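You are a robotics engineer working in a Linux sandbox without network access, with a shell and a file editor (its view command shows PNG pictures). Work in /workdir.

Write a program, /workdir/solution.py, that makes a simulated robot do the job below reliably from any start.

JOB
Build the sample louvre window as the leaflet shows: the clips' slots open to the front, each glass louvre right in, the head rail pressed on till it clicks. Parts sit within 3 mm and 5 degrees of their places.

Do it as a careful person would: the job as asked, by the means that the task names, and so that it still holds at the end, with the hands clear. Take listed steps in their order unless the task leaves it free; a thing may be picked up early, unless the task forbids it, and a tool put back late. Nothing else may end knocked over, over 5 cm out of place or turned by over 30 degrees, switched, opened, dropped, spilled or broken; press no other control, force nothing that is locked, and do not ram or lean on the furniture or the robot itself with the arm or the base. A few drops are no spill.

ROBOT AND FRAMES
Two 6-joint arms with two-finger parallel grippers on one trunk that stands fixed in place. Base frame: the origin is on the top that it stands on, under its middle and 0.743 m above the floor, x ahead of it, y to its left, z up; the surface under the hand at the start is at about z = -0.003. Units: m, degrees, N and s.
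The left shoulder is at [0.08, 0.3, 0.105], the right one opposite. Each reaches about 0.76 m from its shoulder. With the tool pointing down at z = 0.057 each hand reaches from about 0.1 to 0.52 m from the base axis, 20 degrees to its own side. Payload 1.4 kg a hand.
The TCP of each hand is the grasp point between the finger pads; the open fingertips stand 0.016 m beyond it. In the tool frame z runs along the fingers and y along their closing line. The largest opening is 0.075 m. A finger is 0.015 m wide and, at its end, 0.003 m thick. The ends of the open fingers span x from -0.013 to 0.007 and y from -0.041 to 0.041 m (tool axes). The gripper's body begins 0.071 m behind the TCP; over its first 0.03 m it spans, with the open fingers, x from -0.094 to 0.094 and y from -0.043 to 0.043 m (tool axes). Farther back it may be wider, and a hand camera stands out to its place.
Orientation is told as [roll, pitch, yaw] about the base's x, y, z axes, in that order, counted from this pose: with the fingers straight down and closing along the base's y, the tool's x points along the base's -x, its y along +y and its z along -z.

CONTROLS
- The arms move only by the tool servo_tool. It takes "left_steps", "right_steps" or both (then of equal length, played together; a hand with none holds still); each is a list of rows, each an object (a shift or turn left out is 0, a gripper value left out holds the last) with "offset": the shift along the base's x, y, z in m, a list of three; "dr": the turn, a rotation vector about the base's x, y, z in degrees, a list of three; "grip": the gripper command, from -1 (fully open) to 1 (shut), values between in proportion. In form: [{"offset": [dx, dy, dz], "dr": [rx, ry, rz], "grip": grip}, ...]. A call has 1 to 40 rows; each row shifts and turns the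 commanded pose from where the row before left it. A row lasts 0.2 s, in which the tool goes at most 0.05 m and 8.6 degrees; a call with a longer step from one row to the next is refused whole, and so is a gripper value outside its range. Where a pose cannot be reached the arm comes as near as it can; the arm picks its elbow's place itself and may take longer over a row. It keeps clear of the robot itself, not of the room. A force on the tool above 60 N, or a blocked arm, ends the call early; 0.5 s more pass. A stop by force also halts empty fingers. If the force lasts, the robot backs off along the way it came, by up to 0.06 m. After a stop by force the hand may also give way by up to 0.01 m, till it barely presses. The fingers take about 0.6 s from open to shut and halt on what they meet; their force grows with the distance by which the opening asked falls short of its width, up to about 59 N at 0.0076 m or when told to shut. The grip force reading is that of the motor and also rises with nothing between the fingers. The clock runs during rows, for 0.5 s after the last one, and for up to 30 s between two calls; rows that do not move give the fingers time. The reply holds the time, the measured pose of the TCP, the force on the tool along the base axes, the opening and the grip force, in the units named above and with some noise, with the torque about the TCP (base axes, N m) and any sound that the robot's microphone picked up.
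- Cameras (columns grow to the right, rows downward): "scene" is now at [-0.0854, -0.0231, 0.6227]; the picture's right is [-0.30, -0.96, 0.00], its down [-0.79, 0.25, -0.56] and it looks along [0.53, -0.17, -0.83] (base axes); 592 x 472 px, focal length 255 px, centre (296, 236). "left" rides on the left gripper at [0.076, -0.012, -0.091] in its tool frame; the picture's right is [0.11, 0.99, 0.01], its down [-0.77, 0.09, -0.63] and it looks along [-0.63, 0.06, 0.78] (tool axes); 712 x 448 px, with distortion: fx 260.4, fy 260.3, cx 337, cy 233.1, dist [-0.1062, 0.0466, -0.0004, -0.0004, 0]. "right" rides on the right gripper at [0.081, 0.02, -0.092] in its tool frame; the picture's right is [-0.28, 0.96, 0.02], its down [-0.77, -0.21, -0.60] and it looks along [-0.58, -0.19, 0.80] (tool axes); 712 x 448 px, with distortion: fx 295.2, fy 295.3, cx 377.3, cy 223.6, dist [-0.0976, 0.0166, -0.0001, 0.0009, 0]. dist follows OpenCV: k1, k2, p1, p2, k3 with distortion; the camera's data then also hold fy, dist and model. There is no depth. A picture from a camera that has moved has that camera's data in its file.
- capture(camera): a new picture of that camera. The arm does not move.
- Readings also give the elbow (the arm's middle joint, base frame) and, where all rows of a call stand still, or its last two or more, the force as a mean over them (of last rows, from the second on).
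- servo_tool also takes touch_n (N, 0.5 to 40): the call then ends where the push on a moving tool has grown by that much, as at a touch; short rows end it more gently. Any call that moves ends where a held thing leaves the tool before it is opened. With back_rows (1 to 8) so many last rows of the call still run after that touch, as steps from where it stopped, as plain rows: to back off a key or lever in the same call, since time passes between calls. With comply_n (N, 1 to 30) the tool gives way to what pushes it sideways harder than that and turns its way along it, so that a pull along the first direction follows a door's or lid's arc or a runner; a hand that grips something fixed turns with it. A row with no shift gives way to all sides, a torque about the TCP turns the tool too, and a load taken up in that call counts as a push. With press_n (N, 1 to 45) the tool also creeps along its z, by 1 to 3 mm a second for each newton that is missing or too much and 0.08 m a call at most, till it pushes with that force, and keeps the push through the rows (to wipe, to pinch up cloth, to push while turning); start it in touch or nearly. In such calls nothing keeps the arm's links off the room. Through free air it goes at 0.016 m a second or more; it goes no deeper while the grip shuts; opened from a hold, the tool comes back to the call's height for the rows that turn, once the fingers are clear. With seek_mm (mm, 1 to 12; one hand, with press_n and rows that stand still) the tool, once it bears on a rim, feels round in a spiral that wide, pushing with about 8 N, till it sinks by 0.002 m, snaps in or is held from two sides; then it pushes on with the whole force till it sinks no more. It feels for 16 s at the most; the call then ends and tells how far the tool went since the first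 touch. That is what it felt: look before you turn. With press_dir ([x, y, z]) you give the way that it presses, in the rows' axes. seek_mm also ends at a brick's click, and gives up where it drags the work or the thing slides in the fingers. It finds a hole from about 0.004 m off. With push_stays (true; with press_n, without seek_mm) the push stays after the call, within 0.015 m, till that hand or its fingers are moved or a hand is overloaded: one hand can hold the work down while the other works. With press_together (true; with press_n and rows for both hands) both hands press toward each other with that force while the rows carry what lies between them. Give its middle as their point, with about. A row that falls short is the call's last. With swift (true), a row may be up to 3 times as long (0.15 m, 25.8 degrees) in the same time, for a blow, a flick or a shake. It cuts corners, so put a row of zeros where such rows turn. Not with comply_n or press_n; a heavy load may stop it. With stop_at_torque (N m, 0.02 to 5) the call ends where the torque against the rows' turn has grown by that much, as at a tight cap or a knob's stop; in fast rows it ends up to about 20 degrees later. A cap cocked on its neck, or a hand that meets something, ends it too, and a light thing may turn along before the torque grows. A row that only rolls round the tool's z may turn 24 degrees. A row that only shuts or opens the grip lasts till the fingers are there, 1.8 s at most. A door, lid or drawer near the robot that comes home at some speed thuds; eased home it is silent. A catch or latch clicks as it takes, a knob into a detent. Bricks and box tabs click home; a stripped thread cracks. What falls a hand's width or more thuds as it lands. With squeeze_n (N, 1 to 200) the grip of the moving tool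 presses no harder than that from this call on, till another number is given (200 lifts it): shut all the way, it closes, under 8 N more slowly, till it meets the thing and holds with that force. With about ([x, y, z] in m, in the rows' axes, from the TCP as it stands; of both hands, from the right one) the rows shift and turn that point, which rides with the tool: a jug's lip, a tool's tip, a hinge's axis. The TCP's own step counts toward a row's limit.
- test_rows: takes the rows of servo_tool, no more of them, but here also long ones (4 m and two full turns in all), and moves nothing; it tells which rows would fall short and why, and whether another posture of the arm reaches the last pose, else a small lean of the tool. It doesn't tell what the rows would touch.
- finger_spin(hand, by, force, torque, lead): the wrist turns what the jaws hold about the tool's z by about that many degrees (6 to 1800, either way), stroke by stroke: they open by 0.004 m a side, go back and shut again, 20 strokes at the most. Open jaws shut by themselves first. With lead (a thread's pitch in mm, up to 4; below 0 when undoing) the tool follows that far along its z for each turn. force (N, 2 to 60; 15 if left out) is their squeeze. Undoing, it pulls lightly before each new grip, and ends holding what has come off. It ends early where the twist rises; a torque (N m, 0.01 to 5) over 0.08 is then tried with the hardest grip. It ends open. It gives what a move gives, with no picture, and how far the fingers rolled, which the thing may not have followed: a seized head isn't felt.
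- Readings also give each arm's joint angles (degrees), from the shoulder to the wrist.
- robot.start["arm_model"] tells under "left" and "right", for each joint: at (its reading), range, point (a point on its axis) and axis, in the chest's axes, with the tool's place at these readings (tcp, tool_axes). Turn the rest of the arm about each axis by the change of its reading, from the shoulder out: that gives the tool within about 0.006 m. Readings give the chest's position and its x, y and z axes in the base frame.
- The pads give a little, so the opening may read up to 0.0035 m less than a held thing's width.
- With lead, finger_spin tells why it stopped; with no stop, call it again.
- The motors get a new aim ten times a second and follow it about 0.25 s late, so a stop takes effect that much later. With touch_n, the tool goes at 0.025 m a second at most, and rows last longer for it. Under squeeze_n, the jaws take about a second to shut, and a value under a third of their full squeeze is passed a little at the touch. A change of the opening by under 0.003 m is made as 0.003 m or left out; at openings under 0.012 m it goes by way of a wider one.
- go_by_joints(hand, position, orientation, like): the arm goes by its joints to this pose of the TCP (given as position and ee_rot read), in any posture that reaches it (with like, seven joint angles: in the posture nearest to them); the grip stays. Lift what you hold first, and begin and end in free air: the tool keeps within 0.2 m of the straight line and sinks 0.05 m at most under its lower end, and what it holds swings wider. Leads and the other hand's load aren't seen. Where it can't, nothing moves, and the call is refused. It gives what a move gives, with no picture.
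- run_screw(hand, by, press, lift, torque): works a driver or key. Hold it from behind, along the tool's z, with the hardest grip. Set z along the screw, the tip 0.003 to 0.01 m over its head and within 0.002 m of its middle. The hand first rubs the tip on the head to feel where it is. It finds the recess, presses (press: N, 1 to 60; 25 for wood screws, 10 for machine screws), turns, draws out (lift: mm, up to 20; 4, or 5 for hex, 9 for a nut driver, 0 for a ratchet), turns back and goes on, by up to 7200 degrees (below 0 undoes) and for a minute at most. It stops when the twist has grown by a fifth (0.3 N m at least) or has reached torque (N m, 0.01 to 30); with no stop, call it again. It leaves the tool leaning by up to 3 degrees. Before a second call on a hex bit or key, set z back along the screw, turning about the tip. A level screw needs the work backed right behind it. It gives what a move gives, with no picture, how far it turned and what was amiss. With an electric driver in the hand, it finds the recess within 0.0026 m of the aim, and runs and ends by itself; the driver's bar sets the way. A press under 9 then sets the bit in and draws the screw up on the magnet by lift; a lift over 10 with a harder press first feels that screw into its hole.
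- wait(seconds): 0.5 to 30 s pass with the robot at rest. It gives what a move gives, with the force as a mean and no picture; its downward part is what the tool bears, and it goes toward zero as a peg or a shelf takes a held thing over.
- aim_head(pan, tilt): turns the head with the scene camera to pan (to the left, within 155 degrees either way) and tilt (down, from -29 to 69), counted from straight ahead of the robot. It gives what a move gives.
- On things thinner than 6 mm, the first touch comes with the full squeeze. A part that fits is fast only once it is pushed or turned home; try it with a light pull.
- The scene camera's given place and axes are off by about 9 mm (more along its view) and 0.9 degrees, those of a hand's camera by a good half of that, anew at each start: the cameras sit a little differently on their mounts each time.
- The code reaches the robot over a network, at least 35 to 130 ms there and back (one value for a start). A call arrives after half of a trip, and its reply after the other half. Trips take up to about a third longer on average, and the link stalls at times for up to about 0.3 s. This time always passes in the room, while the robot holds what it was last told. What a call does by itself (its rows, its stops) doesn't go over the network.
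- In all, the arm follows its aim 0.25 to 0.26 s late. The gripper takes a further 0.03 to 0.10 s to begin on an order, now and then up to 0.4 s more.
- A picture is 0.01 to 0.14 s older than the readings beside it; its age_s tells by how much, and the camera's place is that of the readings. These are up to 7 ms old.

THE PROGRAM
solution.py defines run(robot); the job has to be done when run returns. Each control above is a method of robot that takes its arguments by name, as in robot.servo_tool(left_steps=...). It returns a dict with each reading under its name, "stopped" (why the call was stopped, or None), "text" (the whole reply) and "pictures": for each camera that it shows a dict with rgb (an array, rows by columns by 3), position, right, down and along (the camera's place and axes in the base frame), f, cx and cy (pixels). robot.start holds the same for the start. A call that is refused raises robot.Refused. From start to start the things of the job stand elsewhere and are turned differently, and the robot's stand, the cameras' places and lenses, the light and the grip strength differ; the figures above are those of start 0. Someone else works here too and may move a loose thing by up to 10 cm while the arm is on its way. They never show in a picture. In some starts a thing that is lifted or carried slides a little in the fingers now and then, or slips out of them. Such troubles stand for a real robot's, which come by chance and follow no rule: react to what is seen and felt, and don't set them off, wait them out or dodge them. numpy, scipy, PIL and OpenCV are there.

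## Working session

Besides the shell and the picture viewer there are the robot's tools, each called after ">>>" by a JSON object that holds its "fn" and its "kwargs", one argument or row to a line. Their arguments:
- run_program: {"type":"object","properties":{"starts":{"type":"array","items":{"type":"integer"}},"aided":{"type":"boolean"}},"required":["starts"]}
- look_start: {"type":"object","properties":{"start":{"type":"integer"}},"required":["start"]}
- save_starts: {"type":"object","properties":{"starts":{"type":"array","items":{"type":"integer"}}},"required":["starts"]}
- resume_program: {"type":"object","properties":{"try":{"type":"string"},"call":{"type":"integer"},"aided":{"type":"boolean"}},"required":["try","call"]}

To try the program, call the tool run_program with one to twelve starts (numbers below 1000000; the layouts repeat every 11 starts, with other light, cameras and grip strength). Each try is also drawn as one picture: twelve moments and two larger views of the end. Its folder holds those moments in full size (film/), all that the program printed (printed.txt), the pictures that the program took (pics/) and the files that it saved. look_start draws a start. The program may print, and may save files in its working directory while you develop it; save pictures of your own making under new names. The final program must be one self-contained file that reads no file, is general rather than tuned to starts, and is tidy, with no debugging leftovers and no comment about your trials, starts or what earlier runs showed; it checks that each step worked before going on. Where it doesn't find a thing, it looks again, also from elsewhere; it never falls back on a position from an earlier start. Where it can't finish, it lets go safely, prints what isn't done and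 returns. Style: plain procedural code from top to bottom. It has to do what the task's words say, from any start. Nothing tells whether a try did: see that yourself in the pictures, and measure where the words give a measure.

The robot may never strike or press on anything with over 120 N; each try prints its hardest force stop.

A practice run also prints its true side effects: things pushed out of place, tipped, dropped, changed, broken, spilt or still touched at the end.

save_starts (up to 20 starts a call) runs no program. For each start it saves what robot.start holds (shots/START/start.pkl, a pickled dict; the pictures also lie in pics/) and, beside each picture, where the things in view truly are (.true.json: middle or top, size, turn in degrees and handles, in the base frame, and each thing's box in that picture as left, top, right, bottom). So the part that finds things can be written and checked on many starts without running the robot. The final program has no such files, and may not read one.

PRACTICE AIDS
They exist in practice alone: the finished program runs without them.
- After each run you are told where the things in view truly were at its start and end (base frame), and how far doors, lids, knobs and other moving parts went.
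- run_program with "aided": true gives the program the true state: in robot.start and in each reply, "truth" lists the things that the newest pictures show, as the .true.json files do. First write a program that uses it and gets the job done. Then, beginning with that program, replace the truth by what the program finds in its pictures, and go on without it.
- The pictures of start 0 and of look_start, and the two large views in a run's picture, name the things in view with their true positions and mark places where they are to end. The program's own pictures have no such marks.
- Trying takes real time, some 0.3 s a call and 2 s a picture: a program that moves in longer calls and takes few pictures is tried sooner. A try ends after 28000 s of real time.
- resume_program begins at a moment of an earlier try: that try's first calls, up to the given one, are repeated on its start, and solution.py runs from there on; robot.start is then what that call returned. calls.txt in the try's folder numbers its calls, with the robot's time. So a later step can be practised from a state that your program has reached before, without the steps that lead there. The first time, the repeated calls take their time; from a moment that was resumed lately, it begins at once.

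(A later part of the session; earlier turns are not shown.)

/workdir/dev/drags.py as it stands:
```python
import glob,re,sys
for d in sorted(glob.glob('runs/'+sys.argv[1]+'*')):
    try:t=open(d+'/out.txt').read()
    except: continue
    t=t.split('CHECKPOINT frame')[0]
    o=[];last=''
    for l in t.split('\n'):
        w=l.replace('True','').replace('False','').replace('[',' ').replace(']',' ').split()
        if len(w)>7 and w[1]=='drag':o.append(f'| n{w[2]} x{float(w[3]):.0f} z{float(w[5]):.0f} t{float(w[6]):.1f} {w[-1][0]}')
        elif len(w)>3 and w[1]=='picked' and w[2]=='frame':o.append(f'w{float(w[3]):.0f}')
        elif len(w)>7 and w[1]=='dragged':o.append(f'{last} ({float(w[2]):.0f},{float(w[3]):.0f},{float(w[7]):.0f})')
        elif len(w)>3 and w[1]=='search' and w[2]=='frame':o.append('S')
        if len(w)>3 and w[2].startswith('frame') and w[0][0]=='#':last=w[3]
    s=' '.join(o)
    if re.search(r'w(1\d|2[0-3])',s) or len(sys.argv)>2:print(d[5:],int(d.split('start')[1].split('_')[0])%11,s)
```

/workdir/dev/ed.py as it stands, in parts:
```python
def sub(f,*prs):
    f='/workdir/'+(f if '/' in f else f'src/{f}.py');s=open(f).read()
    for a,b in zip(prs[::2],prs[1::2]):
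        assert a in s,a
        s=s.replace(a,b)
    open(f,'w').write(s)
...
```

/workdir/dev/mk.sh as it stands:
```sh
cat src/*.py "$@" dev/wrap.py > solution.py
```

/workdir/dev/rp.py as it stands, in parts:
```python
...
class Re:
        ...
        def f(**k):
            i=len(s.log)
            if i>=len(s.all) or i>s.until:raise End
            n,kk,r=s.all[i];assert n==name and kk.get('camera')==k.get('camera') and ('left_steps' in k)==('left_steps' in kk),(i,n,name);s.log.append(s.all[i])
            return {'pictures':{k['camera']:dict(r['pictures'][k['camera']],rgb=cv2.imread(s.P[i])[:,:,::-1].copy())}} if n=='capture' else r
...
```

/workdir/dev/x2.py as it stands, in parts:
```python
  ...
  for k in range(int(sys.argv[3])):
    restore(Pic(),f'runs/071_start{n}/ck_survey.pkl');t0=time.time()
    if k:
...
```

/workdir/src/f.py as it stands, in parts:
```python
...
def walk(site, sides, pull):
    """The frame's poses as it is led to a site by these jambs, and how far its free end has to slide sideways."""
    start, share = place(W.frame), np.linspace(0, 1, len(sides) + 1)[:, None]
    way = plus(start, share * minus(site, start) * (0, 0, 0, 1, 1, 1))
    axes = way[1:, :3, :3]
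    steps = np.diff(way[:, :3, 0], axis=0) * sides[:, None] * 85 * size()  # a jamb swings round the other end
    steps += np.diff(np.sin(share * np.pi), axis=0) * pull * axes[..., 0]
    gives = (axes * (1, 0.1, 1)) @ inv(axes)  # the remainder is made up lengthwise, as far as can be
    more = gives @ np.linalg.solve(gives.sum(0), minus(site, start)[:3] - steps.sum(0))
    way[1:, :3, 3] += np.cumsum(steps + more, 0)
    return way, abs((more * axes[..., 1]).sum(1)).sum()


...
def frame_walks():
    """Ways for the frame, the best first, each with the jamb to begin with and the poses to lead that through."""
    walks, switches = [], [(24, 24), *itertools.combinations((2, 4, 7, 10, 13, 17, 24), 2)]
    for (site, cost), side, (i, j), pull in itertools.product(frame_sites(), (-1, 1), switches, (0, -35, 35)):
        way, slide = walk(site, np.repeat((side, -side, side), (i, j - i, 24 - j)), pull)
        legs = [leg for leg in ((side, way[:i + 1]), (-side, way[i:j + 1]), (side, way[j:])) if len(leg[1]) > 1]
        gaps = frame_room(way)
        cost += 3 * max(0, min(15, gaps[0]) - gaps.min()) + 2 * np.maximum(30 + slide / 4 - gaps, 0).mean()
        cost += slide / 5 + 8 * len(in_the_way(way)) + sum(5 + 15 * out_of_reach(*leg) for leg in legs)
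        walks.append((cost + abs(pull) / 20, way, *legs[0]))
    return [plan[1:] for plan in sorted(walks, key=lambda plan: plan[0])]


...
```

>>> {"fn": "run_program", "kwargs": {
  "starts": [135,102,142,119,105,107]
}}

```text
start 135: the program ran to its end; ended at 576 s after 230 calls; force stops 0; side effects: none; picture: runs/079_start135/film.png
truly, at the start (base frame, m): louvre frame middle [0.484, -0.154, 0.101], turned 48.0 degrees; left blade clip middle [0.679, -0.245, 0.013], turned 29.0 degrees; right blade clip middle [0.696, -0.39, 0.013], turned 84.0 degrees; glass louvre middle [0.367, 0.176, 0.038], turned 149.0 degrees; left blade clip middle [0.363, -0.044, 0.013], turned -173.0 degrees; right blade clip middle [0.603, -0.192, 0.013], turned -36.0 degrees; glass louvre middle [0.346, 0.141, 0.038], turned 149.0 degrees; left blade clip middle [0.115, -0.09, 0.013], turned 148.0 degrees; right blade clip middle [0.225, -0.051, 0.013], turned 123.0 degrees; glass louvre middle [0.324, 0.106, 0.038], turned 149.0 degrees; left blade clip middle [0.166, 0.038, 0.013], turned 21.0 degrees; right blade clip middle [0.567, -0.297, 0.013], turned 10.0 degrees; glass louvre middle [0.303, 0.071, 0.038], turned 149.0 degrees; head rail middle [0.743, -0.197, 0.006], turned 145.0 degrees; blade stand middle [0.335, 0.123, 0.006], turned 149.0 degrees; leaflet middle [0.531, -0.508, 0.116], turned 156.0 degrees
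truly, at the end (base frame, m): louvre frame middle [0.324, -0.151, 0.101], turned -152.0 degrees; left blade clip middle [0.679, -0.245, 0.013], turned 29.0 degrees; right blade clip middle [0.696, -0.39, 0.013], turned 84.0 degrees; glass louvre middle [0.367, 0.176, 0.038], turned 149.0 degrees; left blade clip middle [0.129, 0.137, 0.013], turned -81.0 degrees; right blade clip middle [0.284, -0.382, 0.013], turned 160.0 degrees; glass louvre middle [0.346, 0.141, 0.038], turned 149.0 degrees; left blade clip middle [0.115, -0.09, 0.013], turned 148.0 degrees; right blade clip middle [0.225, -0.051, 0.013], turned 123.0 degrees; glass louvre middle [0.324, 0.106, 0.038], turned 149.0 degrees; left blade clip middle [0.166, 0.038, 0.013], turned 21.0 degrees; right blade clip middle [0.268, 0.015, 0.013], turned -140.0 degrees; glass louvre middle [0.303, 0.071, 0.038], turned 149.0 degrees; head rail middle [0.743, -0.197, 0.006], turned 145.0 degrees; blade stand middle [0.335, 0.123, 0.006], turned 149.0 degrees; leaflet middle [0.531, -0.508, 0.116], turned 156.0 degrees

start 102: the program ran to its end; ended at 394 s after 172 calls; force stops 0; side effects: none; picture: runs/079_start102/film.png
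truly, at the start (base frame, m): louvre frame middle [0.484, -0.154, 0.101], turned 48.0 degrees; left blade clip middle [0.679, -0.245, 0.013], turned 29.0 degrees; right blade clip middle [0.696, -0.39, 0.013], turned 84.0 degrees; glass louvre middle [0.367, 0.176, 0.038], turned 149.0 degrees; left blade clip middle [0.363, -0.044, 0.013], turned -173.0 degrees; right blade clip middle [0.603, -0.192, 0.013], turned -36.0 degrees; glass louvre middle [0.346, 0.141, 0.038], turned 149.0 degrees; left blade clip middle [0.115, -0.09, 0.013], turned 148.0 degrees; right blade clip middle [0.225, -0.051, 0.013], turned 123.0 degrees; glass louvre middle [0.324, 0.106, 0.038], turned 149.0 degrees; left blade clip middle [0.166, 0.038, 0.013], turned 21.0 degrees; right blade clip middle [0.567, -0.297, 0.013], turned 10.0 degrees; glass louvre middle [0.303, 0.071, 0.038], turned 149.0 degrees; head rail middle [0.743, -0.197, 0.006], turned 145.0 degrees; blade stand middle [0.335, 0.123, 0.006], turned 149.0 degrees; leaflet middle [0.531, -0.508, 0.116], turned 156.0 degrees
truly, at the end (base frame, m): louvre frame middle [0.344, -0.163, 0.101], turned -154.0 degrees; left blade clip middle [0.679, -0.245, 0.013], turned 29.0 degrees; right blade clip middle [0.696, -0.39, 0.013], turned 84.0 degrees; glass louvre middle [0.367, 0.176, 0.038], turned 149.0 degrees; left blade clip middle [0.123, 0.14, 0.013], turned -81.0 degrees; right blade clip middle [0.603, -0.192, 0.013], turned -36.0 degrees; glass louvre middle [0.346, 0.141, 0.038], turned 149.0 degrees; left blade clip middle [0.115, -0.09, 0.013], turned 148.0 degrees; right blade clip middle [0.259, -0.444, 0.013], turned 180.0 degrees; glass louvre middle [0.324, 0.106, 0.038], turned 149.0 degrees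; left blade clip middle [0.166, 0.038, 0.013], turned 21.0 degrees; right blade clip middle [0.567, -0.297, 0.013], turned 10.0 degrees; glass louvre middle [0.302, 0.071, 0.038], turned 148.0 degrees; head rail middle [0.743, -0.197, 0.006], turned 145.0 degrees; blade stand middle [0.335, 0.123, 0.006], turned 149.0 degrees; leaflet middle [0.541, -0.515, 0.116], turned 155.0 degrees

start 142: the program ran to its end; ended at 331 s after 139 calls; force stops 0; side effects: none; picture: runs/079_start142/film.png
truly, at the start (base frame, m): louvre frame middle [0.426, -0.134, 0.099], turned 63.0 degrees; left blade clip middle [0.666, -0.35, 0.016], turned -27.0 degrees; right blade clip middle [0.703, -0.272, 0.016], turned -43.0 degrees; glass louvre middle [0.374, 0.205, 0.039], turned 157.0 degrees; left blade clip middle [0.243, 0.011, 0.016], turned -24.0 degrees; right blade clip middle [0.178, 0.122, 0.016], turned 0.0 degrees; glass louvre middle [0.359, 0.169, 0.039], turned 157.0 degrees; left blade clip middle [0.064, -0.09, 0.016], turned 166.0 degrees; right blade clip middle [0.626, -0.221, 0.016], turned 28.0 degrees; glass louvre middle [0.343, 0.133, 0.039], turned 157.0 degrees; left blade clip middle [0.249, -0.111, 0.016], turned -171.0 degrees; right blade clip middle [0.565, -0.303, 0.016], turned 152.0 degrees; glass louvre middle [0.328, 0.097, 0.039], turned 157.0 degrees; head rail middle [0.751, -0.153, 0.008], turned 112.0 degrees; blade stand middle [0.351, 0.151, 0.009], turned 157.0 degrees; leaflet middle [0.568, -0.527, 0.127], turned 134.0 degrees
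truly, at the end (base frame, m): louvre frame middle [0.329, -0.145, 0.099], turned -152.0 degrees; left blade clip middle [0.666, -0.35, 0.016], turned -27.0 degrees; right blade clip middle [0.703, -0.272, 0.016], turned -43.0 degrees; glass louvre middle [0.374, 0.205, 0.039], turned 157.0 degrees; left blade clip middle [0.243, 0.011, 0.016], turned -24.0 degrees; right blade clip middle [0.178, 0.122, 0.016], turned 0.0 degrees; glass louvre middle [0.359, 0.169, 0.039], turned 157.0 degrees; left blade clip middle [0.064, -0.09, 0.016], turned 166.0 degrees; right blade clip middle [0.626, -0.221, 0.016], turned 28.0 degrees; glass louvre middle [0.343, 0.133, 0.039], turned 157.0 degrees; left blade clip middle [0.127, 0.024, 0.016], turned -81.0 degrees; right blade clip middle [0.565, -0.303, 0.016], turned 152.0 degrees; glass louvre middle [0.328, 0.097, 0.039], turned 157.0 degrees; head rail middle [0.751, -0.153, 0.008], turned 112.0 degrees; blade stand middle [0.351, 0.151, 0.009], turned 157.0 degrees; leaflet middle [0.568, -0.527, 0.127], turned 134.0 degrees

start 119: the program ran to its end; ended at 317 s after 132 calls; force stops 0; side effects: none; picture: runs/079_start119/film.png
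truly, at the start (base frame, m): louvre frame middle [0.399, -0.141, 0.087], turned 71.0 degrees; left blade clip middle [0.586, -0.157, 0.012], turned 168.0 degrees; right blade clip middle [0.209, -0.006, 0.012], turned 146.0 degrees; glass louvre middle [0.274, 0.23, 0.034], turned 144.0 degrees; left blade clip middle [0.149, 0.048, 0.012], turned 148.0 degrees; right blade clip middle [0.772, -0.285, 0.012], turned 159.0 degrees; glass louvre middle [0.253, 0.201, 0.034], turned 144.0 degrees; left blade clip middle [0.224, -0.122, 0.012], turned 132.0 degrees; right blade clip middle [0.672, -0.31, 0.012], turned 130.0 degrees; glass louvre middle [0.232, 0.173, 0.034], turned 144.0 degrees; left blade clip middle [0.325, -0.032, 0.012], turned 135.0 degrees; right blade clip middle [0.556, -0.361, 0.012], turned 145.0 degrees; glass louvre middle [0.212, 0.144, 0.034], turned 144.0 degrees; head rail middle [0.711, -0.089, 0.006], turned 158.0 degrees; leaflet middle [0.453, -0.487, 0.123], turned 143.0 degrees; blade stand middle [0.243, 0.187, 0.006], turned 144.0 degrees
truly, at the end (base frame, m): louvre frame middle [0.336, -0.115, 0.087], turned -146.0 degrees; left blade clip middle [0.586, -0.157, 0.012], turned 168.0 degrees; right blade clip middle [0.209, -0.006, 0.012], turned 146.0 degrees; glass louvre middle [0.274, 0.23, 0.034], turned 144.0 degrees; left blade clip middle [0.149, 0.048, 0.012], turned 148.0 degrees; right blade clip middle [0.772, -0.285, 0.012], turned 159.0 degrees; glass louvre middle [0.253, 0.201, 0.034], turned 144.0 degrees; left blade clip middle [0.49, -0.32, 0.012], turned 100.0 degrees; right blade clip middle [0.672, -0.31, 0.012], turned 130.0 degrees; glass louvre middle [0.232, 0.173, 0.034], turned 144.0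 degrees; left blade clip middle [0.229, 0.061, 0.012], turned -100.0 degrees; right blade clip middle [0.556, -0.361, 0.012], turned 145.0 degrees; glass louvre middle [0.212, 0.144, 0.034], turned 144.0 degrees; head rail middle [0.711, -0.089, 0.006], turned 158.0 degrees; blade stand middle [0.243, 0.187, 0.006], turned 144.0 degrees; leaflet middle [0.453, -0.487, 0.123], turned 143.0 degrees

start 105: the program ran to its end; ended at 215 s after 78 calls; force stops 0; side effects: none; picture: runs/079_start105/film.png
truly, at the start (base frame, m): louvre frame middle [0.376, -0.174, 0.092], turned -161.0 degrees; left blade clip middle [0.561, -0.319, 0.013], turned 125.0 degrees; right blade clip middle [0.23, -0.11, 0.013], turned 132.0 degrees; glass louvre middle [0.323, 0.215, 0.036], turned 136.0 degrees; left blade clip middle [0.145, -0.129, 0.013], turned -83.0 degrees; right blade clip middle [0.488, -0.472, 0.013], turned 99.0 degrees; glass louvre middle [0.297, 0.188, 0.036], turned 136.0 degrees; left blade clip middle [0.127, -0.046, 0.013], turned -104.0 degrees; right blade clip middle [0.623, -0.405, 0.013], turned -46.0 degrees; glass louvre middle [0.271, 0.161, 0.036], turned 136.0 degrees; left blade clip middle [0.223, 0.024, 0.013], turned 152.0 degrees; right blade clip middle [0.479, -0.405, 0.013], turned -46.0 degrees; glass louvre middle [0.245, 0.135, 0.036], turned 136.0 degrees; head rail middle [0.663, -0.294, 0.006], turned 120.0 degrees; leaflet middle [0.378, -0.605, 0.124], turned 135.0 degrees; blade stand middle [0.284, 0.175, 0.006], turned 136.0 degrees
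truly, at the end (base frame, m): louvre frame middle [0.345, -0.137, 0.092], turned -149.0 degrees; left blade clip middle [0.561, -0.319, 0.013], turned 125.0 degrees; right blade clip middle [0.122, 0.061, 0.013], turned -99.0 degrees; glass louvre middle [0.323, 0.215, 0.036], turned 136.0 degrees; left blade clip middle [0.145, -0.129, 0.013], turned -83.0 degrees; right blade clip middle [0.488, -0.472, 0.013], turned 99.0 degrees; glass louvre middle [0.297, 0.188, 0.036], turned 136.0 degrees; left blade clip middle [0.127, -0.046, 0.013], turned -104.0 degrees; right blade clip middle [0.623, -0.405, 0.013], turned -46.0 degrees; glass louvre middle [0.271, 0.161, 0.036], turned 136.0 degrees; left blade clip middle [0.223, 0.024, 0.013], turned 152.0 degrees; right blade clip middle [0.479, -0.405, 0.013], turned -46.0 degrees; glass louvre middle [0.245, 0.135, 0.036], turned 136.0 degrees; head rail middle [0.663, -0.294, 0.006], turned 120.0 degrees; blade stand middle [0.284, 0.175, 0.006], turned 136.0 degrees; leaflet middle [0.378, -0.605, 0.124], turned 135.0 degrees

start 107: the program ran to its end; ended at 218 s after 78 calls; force stops 0; side effects: none; picture: runs/079_start107/film.png
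truly, at the start (base frame, m): louvre frame middle [0.423, -0.032, 0.093], turned -107.0 degrees; left blade clip middle [0.493, -0.299, 0.016], turned 116.0 degrees; right blade clip middle [0.112, -0.078, 0.016], turned 112.0 degrees; glass louvre middle [0.257, 0.225, 0.038], turned 126.0 degrees; left blade clip middle [0.336, 0.094, 0.016], turned -19.0 degrees; right blade clip middle [0.575, -0.398, 0.016], turned -39.0 degrees; glass louvre middle [0.228, 0.204, 0.038], turned 126.0 degrees; left blade clip middle [0.129, 0.109, 0.016], turned -28.0 degrees; right blade clip middle [0.176, -0.123, 0.016], turned -159.0 degrees; glass louvre middle [0.198, 0.183, 0.038], turned 126.0 degrees; left blade clip middle [0.612, -0.275, 0.016], turned 152.0 degrees; right blade clip middle [0.523, -0.243, 0.016], turned -29.0 degrees; glass louvre middle [0.169, 0.162, 0.038], turned 126.0 degrees; head rail middle [0.712, -0.199, 0.009], turned 121.0 degrees; blade stand middle [0.213, 0.194, 0.009], turned 126.0 degrees; leaflet middle [0.449, -0.53, 0.122], turned 142.0 degrees
truly, at the end (base frame, m): louvre frame middle [0.373, -0.131, 0.093], turned -150.0 degrees; left blade clip middle [0.493, -0.299, 0.016], turned 116.0 degrees; right blade clip middle [0.112, -0.078, 0.016], turned 112.0 degrees; glass louvre middle [0.257, 0.225, 0.038], turned 126.0 degrees; left blade clip middle [0.336, 0.094, 0.016], turned -19.0 degrees; right blade clip middle [0.575, -0.398, 0.016], turned -39.0 degrees; glass louvre middle [0.228, 0.204, 0.038], turned 126.0 degrees; left blade clip middle [0.129, 0.109, 0.016], turned -28.0 degrees; right blade clip middle [0.176, -0.123, 0.016], turned -159.0 degrees; glass louvre middle [0.198, 0.183, 0.038], turned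 126.0 degrees; left blade clip middle [0.612, -0.275, 0.016], turned 152.0 degrees; right blade clip middle [0.523, -0.243, 0.016], turned -29.0 degrees; glass louvre middle [0.169, 0.162, 0.038], turned 126.0 degrees; head rail middle [0.712, -0.199, 0.009], turned 121.0 degrees; blade stand middle [0.213, 0.194, 0.009], turned 126.0 degrees; leaflet middle [0.449, -0.53, 0.122], turned 142.0 degrees
```

```bash
cd /workdir && python dev/drags.py 079 all | cut -c1-600; grep -c Traceback runs/079*/out.txt; tail -qn1 runs/079*/out.txt
```

```text
079_start102 3 | n11 x122 z179 t0.8 r w32 S m0.67 (-7,-8,-3) | n14 x-122 z179 t-0.4 r w32 S m0.64 (10,10,-2) | n25 x122 z179 t-0.4 r w32 S m0.60 (-5,-1,-0)
079_start105 6 | n25 x-110 z162 t-0.4 r w29 S m0.71 (-5,-4,0)
079_start107 8 | n25 x-107 z157 t-0.8 r w28 S m0.69 (0,0,0)
079_start119 9 | n18 x104 z152 t-0.8 l w28 S m0.56 (-5,-7,-0) | n25 x-104 z153 t-0.4 r w28 S m0.68 (-6,-0,0)
079_start135 3 | n5 x-122 z155 t0.8 r w32 S m0.59 (8,-8,-1) | n7 x122 z155 t0.8 r w32 S m0.63 (-12,-9,-4) | n14 x122 z179 t-0.8 l w32 S m0.70 (-13,-18,-6) | n25 x-122 z179 t-0.4 r w32 S m0.68 (-8,-0,-2)
079_start142 10 | n3 x-116 z170 t0.2 r w31 S m0.78 (4,-9,-1) | n18 x116 z148 t-0.9 l w31 S m0.66 (-9,-7,-3) | n25 x-116 z170 t-0.4 r w31 S m0.68 (-5,0,-2)
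runs/079_start102/out.txt:0
runs/079_start105/out.txt:0
runs/079_start107/out.txt:0
runs/079_start119/out.txt:0
runs/079_start135/out.txt:0
runs/079_start142/out.txt:0
cpu 90 real 462 calls 173
cpu 59 real 257 calls 79
cpu 55 real 255 calls 79
cpu 74 real 385 calls 133
cpu 153 real 659 calls 231
cpu 86 real 409 calls 140
```

```bash
cd /workdir && grep -h "way\|found\|drag\|leaflet" runs/079_start102/out.txt | cut -c1-150; grep -h "leaflet" runs/079_start135/out.txt runs/078_start1[24][46]/out.txt
```

```text
  @20 leaflet 0.4 [ 571.77 -425.38  158.01    0.93]
  @51 way [ 343.97 -185.27] 48.154720992562325 -158.0 2 8.790498262343938
  @79 drag 11 [121.54   0.   178.55] [ 0.77  0.   -0.64] right
  @109 found [ 364.71 -181.71  105.5 ] [ -0.    -0.   108.99]
  @109 dragged [-6.99 -8.24 -0.    0.    0.02 -3.26]
  @112 way [ 348.64 -159.22] 108.99436946274889 -154.0 0 15.670490918310252
  @112 drag 14 [-121.58    0.    178.61] [-0.41  0.   -0.91] right
  @144 found [392.42 -80.77 105.13] [ -0.02   0.   159.96]
  @144 dragged [10.49  9.57 -0.4  -0.   -0.01 -1.57]
  @147 way [ 348.57 -159.26] 159.96438664844294 -154.0 0 25.101793247216737
  @147 drag 25 [121.61   0.   178.64] [-0.41  0.   -0.91] right
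  @169 found [ 343.63 -159.87  105.16] [  -0.01   -0.01 -154.16]
  @169 dragged [-4.95 -0.63  0.05 -0.01  0.   -0.16]
  @20 leaflet 0.37 [ 559.84 -425.4   156.68    0.92]
  @20 leaflet 0.43 [ 568.57 -427.05  158.32    0.91]
  @21 leaflet 0.44 [ 561.35 -426.72  157.56    0.93]
```

```bash
cd /workdir && python - <<'E'
import sys,re;sys.path.insert(0,'dev')
from ed import *
s=open('src/f.py').read()
if 'steps[:2] +=' not in s:
  sub('f','''    steps += np.diff(np.sin(share * np.pi), axis=0) * pull * axes[..., 0]
''','''    steps[:2] += pull / 2 * axes[:2, :, 0]
''','(0, -35, 35)):','(0, -30, 30, -80, 80)):','cost += 3 * max(0, min(15, gaps[0]) - gaps.min()) + 2 *','cost += 3 * max(0, min(25, gaps[0]) - gaps.min()) + 3 *')
E
sed -i "s#runs/071_start{n}/ck_survey#runs/{'079' if n==102 else '071'}_start{n}/ck_survey#" dev/x2.py
(python dev/x2.py 0 '(113,108,109)' 5 > /tmp/o1 2>&1 & python dev/x2.py 2 '(102,)' 9 > /tmp/o2 2>&1; wait; cat /tmp/o1 /tmp/o2); sed -n '/CHECKPOINT survey/,/@79 drag/p' runs/079_start102/out.txt | grep -v "#" | cut -c1-120 | head; grep -n "frame" runs/079_start102/out.txt | head -22 | cut -c1-60 | paste - -
```

```text
3 [ 478. -155.] 48 g54: |lr R11+ t50>112 g19 e-1 | L14+ t50>168 g25 e3 | R25- t24>-146 g49 e4 OK 34
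3 [ 493. -123.] 49 g89: |lr R11+ t50>108 g19 e-5 | R3+ t12>116 g26 e-0 | R14- t24>173 g34 e6 | R25+ t12>-153 g52 e-3 OK 46
3 [ 412. -123.] 38 g63: |lr R6- t24>72 g45 e-2 | R3- t24>83 g46 e-0 | L14+ t60>157 g20 e5 | R25- t24>-149 g49 e1 OK 45
3 [ 412. -208.] 53 g7: |lr R5- t36>77 g7 e-3 | R7+ t50>110 g27 e-0 | L14+ t60>167 g27 e2 | R25- t24>-153 g49 e-3 OK 44
3 [ 476. -101.] 61 g72: |lr R4- t50>80 g57 e1 | R7+ t50>113 g24 e0 | L14+ t60>166 g29 e3 | R25- t24>-154 g68 e-0 OK 42
9 [ 402. -142.] 71 g28: |ll L18+ t50>169 g28 e-3 | R25- t12>-146 g49 e0 OK 22
9 [ 457. -180.] 74 g14: |ll R3- t36>85 g14 e-0 | L14+ t50>149 g47 e-6 | R25- t24>-153 g57 e-7 OK 32
9 [ 444. -180.] 57 g16: |l R4- t24>74 g16 e-1 |l R8+ t36>118 g36 e3 | L11+ t24>160 g61 e2 | R25- t24>-149 g76 e-3 OK 44
9 [ 374. -118.] 62 g35: |ll L18- t60>147 g23 e-23 | R5- t50>157 g23 e-1 | R25+ t50>-141 g34 e5 OK 32
9 [420. -82.] 69 g90: |ll R5- t24>90 g85 e-3 | L18+ t36>175 g81 e-3 | R25- t24>-147 g86 e-1 OK 32
10 [ 428. -131.] 63 g40: |l R3- t24>75 g38 e-0 | L18+ t60>162 g26 e-8 | R25- t24>-153 g26 e-3 OK 34
10 [423. -95.] 63 g18: |l R3- t24>77 g18 e2 | L18+ t60>165 g36 e-6 | R25- t24>-148 g40 e2 OK 34
10 [ 461. -102.] 76 g21: |l L18+ t60>177 g18 e6 | R25- t24>-152 g62 e-2 OK 23
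10 [488. -66.] 48 g77: |l R8+ t50>89 g30 e-5 | L14+ t50>145 g31 e-7 | R25- t24>-153 g31 e-3 OK 34
10 [ 473. -134.] 55 g64: |ll R11+ t50>115 g30 e-3 | L14+ t50>162 g32 e-4 | R25- t24>-148 g32 e2 OK 34
3 [ 483. -150.] 48 g54: |lr R11+ t50>116 g17 e4 | L14+ t50>170 g17 e3 | R25- t24>-152 g51 e-2 OK 34
3 [ 426. -136.] 55 g53: |l R5- t50>83 g29 e2 | L18+ t60>177 g17 e7 | R25- t24>-152 g81 e2 OK 35
3 [ 473. -126.] 46 g73: |lr R5- t36>73 g60 e-0 | R8+ t50>109 g23 e-2 | L14+ t60>164 g23 e-0 | R25- t24>-148 g51 e2 OK 44
3 [ 439. -172.] 48 g26: |lr R5- t50>73 g26 e-2 | R8+ t50>111 g29 e-1 | L11+ t50>155 g26 e3 | R25- t24>-155 g51 e-5 OK 43
3 [ 479. -123.] 36 g87: |lr R5- t24>68 g59 e3 |r R3- t24>80 g60 e0 | R6+ t60>105 g40 e-1 | L14+ t50>162 g32 e0 | R25- t24>-152 g50 e-2 OK 52
3 [ 503. -163.] 49 g50: |hlrr R3- t24>62 g47 e-0 | R3- t24>74 g47 e-1 | R7+ t60>108 g39 e2 | L14+ t50>162 g37 e-1 | R25- t24>-151 g51 e-1 OK 51
3 [ 460. -147.] 40 g59: |lr R5- t24>70 g54 e2 |r R3- t36>81 g62 e-1 | R5+ t60>102 g44 e-1 | L14+ t50>163 g36 e3 | R25- t24>-153 g50 e-3 OK 52
3 [ 496. -113.] 45 g93: |lr R5- t36>75 g50 e3 | R8+ t50>117 g33 e3 | L14+ t60>171 g38 e4 | R25- t24>-150 g52 e0 OK 43
3 [ 427. -157.] 48 g45: |l R5- t36>74 g27 e-0 | R9+ t50>119 g16 e1 | L14+ t60>163 g23 e-3 | R25- t24>-155 g48 e-1 OK 45
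  @49 CHECKPOINT survey
  @51 way [ 343.97 -185.27] 48.154720992562325 -158.0 2 8.790498262343938
  @51 shift left clip 98 right [361.73 -41.22  18.45] [120. 140.] -80.00000000000003
  @56 picked left clip 46.699999999999996 [-1.08 -0.82  0.97 -0.09  0.43 -0.09]
  @58 grip [-1.3   0.06 -0.78 -0.09 -0.04  0.16]
  @65 shift right clip 135 right [223.03 -50.25  18.19] [ 260. -440.] 0.0
  @70 picked right clip 35.8 [ 0.29  1.92  1.09  0.25 -0.31 -0.07]
  @72 grip [-0.98  0.03 -1.64 -0.21 -0.16  0.12]
  @79 drag 11 [121.54   0.   178.55] [ 0.77  0.   -0.64] right
1:   #6 s frame80 m0.82 n360 s1	4:   #8 l frame80 m0.54 n923 s7
8:   #10 l frame80 m0.54 n940 s2	15:   #12 l frame80 m0.61 n789 s4
19:   #14 l frame80 m0.56 n969 s1	22:   #16 l frame80 m0.60 n793 s1
27:   #18 l frame80 m0.55 n386 s3	29:   #20 l frame80 m0.62 n377 s1
34:   #24 l frame80 m0.55 n161 s2	41:   #27 r frame80 m0.68 n740 s7
47:   #29 r frame80 m0.64 n711 s2	52:   #31 r frame80 m0.70 n701 s2
58:   #33 r frame80 m0.74 n1146 s2	63:   #35 r frame80 m0.62 n917 s3
66:   #37 r frame80 m0.68 n486 s3	82:   #41 r frame80 m0.74 n131 s3
91:   #43 r frame80 m0.57 n54 s3	104:   #48 r frame80 m0.76 n475 s1
130:   #83 r frame80 m0.64 n273 s4	131:  @85 picked frame 32.300000000000004 [-0.62 -0.49 -0.2 
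132:   #86 r frame80 m0.59 n283 s0	146:   #102 r frame80 m0.68 n257 s2
```

```bash
cd /workdir && python - <<'E'
import sys,re;sys.path.insert(0,'dev')
from ed import *
s=open('src/f.py').read()
if 'min(25, gaps[0])' in s:
  sub('f','cost += 3 * max(0, min(25, gaps[0]) - gaps.min())','cost += 4 * max(0, min(30, gaps[0], gaps[-1]) - gaps.min())','cost += slide / 5 +','cost += slide / 3 +')
E
awk 'length>120 && !/# dev/' src/*.py
(python dev/x2.py 0 '(113,108,109,102)' 2 > /tmp/o1 2>&1 & python dev/x2.py 2 '(103,104,105,106,107,110,111,112)' 2 > /tmp/o2 2>&1; wait; cat /tmp/o1 /tmp/o2)
```

```text
3 [ 478. -155.] 48 g54: |lrr R5- t50>72 g54 e-1 | R7+ t60>108 g42 e2 | L14+ t50>170 g31 e7 | R25- t24>-146 g49 e4 OK 33
3 [522. -97.] 51 g110: |rr R5- t50>76 g82 e-0 |l R6+ t60>105 g39 e1 | L14+ t50>161 g32 e-1 | R25- t24>-153 g50 e-3 OK 33
9 [ 402. -142.] 71 g28: |ll L18+ t50>178 g28 e6 | R25- t24>-149 g76 e-3 OK 18
9 [ 453. -136.] 65 g57: |ll R3- t12>76 g51 e-1 | L14+ t60>156 g49 e5 | R25- t24>-144 g76 e2 OK 26
10 [ 428. -131.] 63 g40: |l R3- t24>75 g38 e-0 | L18+ t60>167 g33 e-3 | R25- t24>-151 g33 e-1 OK 29
10 [ 454. -110.] 69 g36: |l R8+ t36>109 g28 e1 | L14+ t50>167 g31 e3 | R25- t24>-151 g39 e-1 OK 28
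3 [ 483. -150.] 48 g54: |lrr R5- t50>75 g46 e-0 | R7+ t50>110 g40 e2 | L14+ t60>166 g31 e2 | R25- t24>-153 g51 e-3 OK 33
3 [ 458. -137.] 43 g64: |l R5- t24>72 g49 e1 |rr R3- t24>81 g52 e-2 | R6+ t60>110 g39 e2 | L14+ t60>165 g32 e1 | R25- t24>-145 g50 e5 OK 43
4 [ 419. -139.] -149 g68: | R25+ t12>-156 g68 e-2 OK 9
4 [391. -95.] -161 g110: |l R25+ t12>-150 g108 e0 OK 10
5 [ 332. -145.] 165 g110: | R11+ t0>-178 g110 e-1 | R25- t24>-149 g110 e1 OK 19
5 [ 270. -177.] 170 g59: | R25- t24>-152 g59 e-2 OK 10
6 [ 373. -172.] -161 g110: |r R25- t24>-142 g110 e8 | R25+ t0>-150 g110 e-0 OK 18
6 [ 397. -183.] -157 g110: |r R25- t24>-139 g107 e11 | R25+ t0>-150 g110 e0 OK 18
7 [ 438. -134.] -134 g43: |lr R25+ t12>-155 g43 e-5 OK 10
7 [493. -95.] -140 g103: |lr R25+ t12>-155 g60 e-5 OK 10
8 [420. -21.] -107 g107: | R25- t50>-151 g90 e3 OK 10
8 [447. -76.] -119 g110: | R14- t50>-138 g76 e-0 | R25+ t0>-153 g74 e1 OK 20
0 [ 321. -164.] -156 g86: | R25- t24>-149 g69 e1 OK 10
0 [ 370. -144.] -159 g86: | R25+ t0>-154 g86 e-0 OK 10
1 [ 339. -216.] 141 g28: | R25- t24>-158 g28 e-4 OK 9
1 [ 355. -170.] 141 g74: | R18- t24>-177 g74 e-4 | R25+ t0>-154 g110 e0 OK 20
2 [312. -98.] -129 g81: | R25- t24>-146 g81 e-0 OK 10
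2 [ 272. -154.] -143 g65: | R25- t24>-146 g65 e0 OK 9
```

```bash
cd /workdir && rm -rf dev/src_080 && cp -r src dev/src_080 && sh dev/mk.sh dev/t0.py && python -c "import ast;ast.parse(open('solution.py').read())" && cat dev/t0.py | head -5
```

```text
(no output)
```

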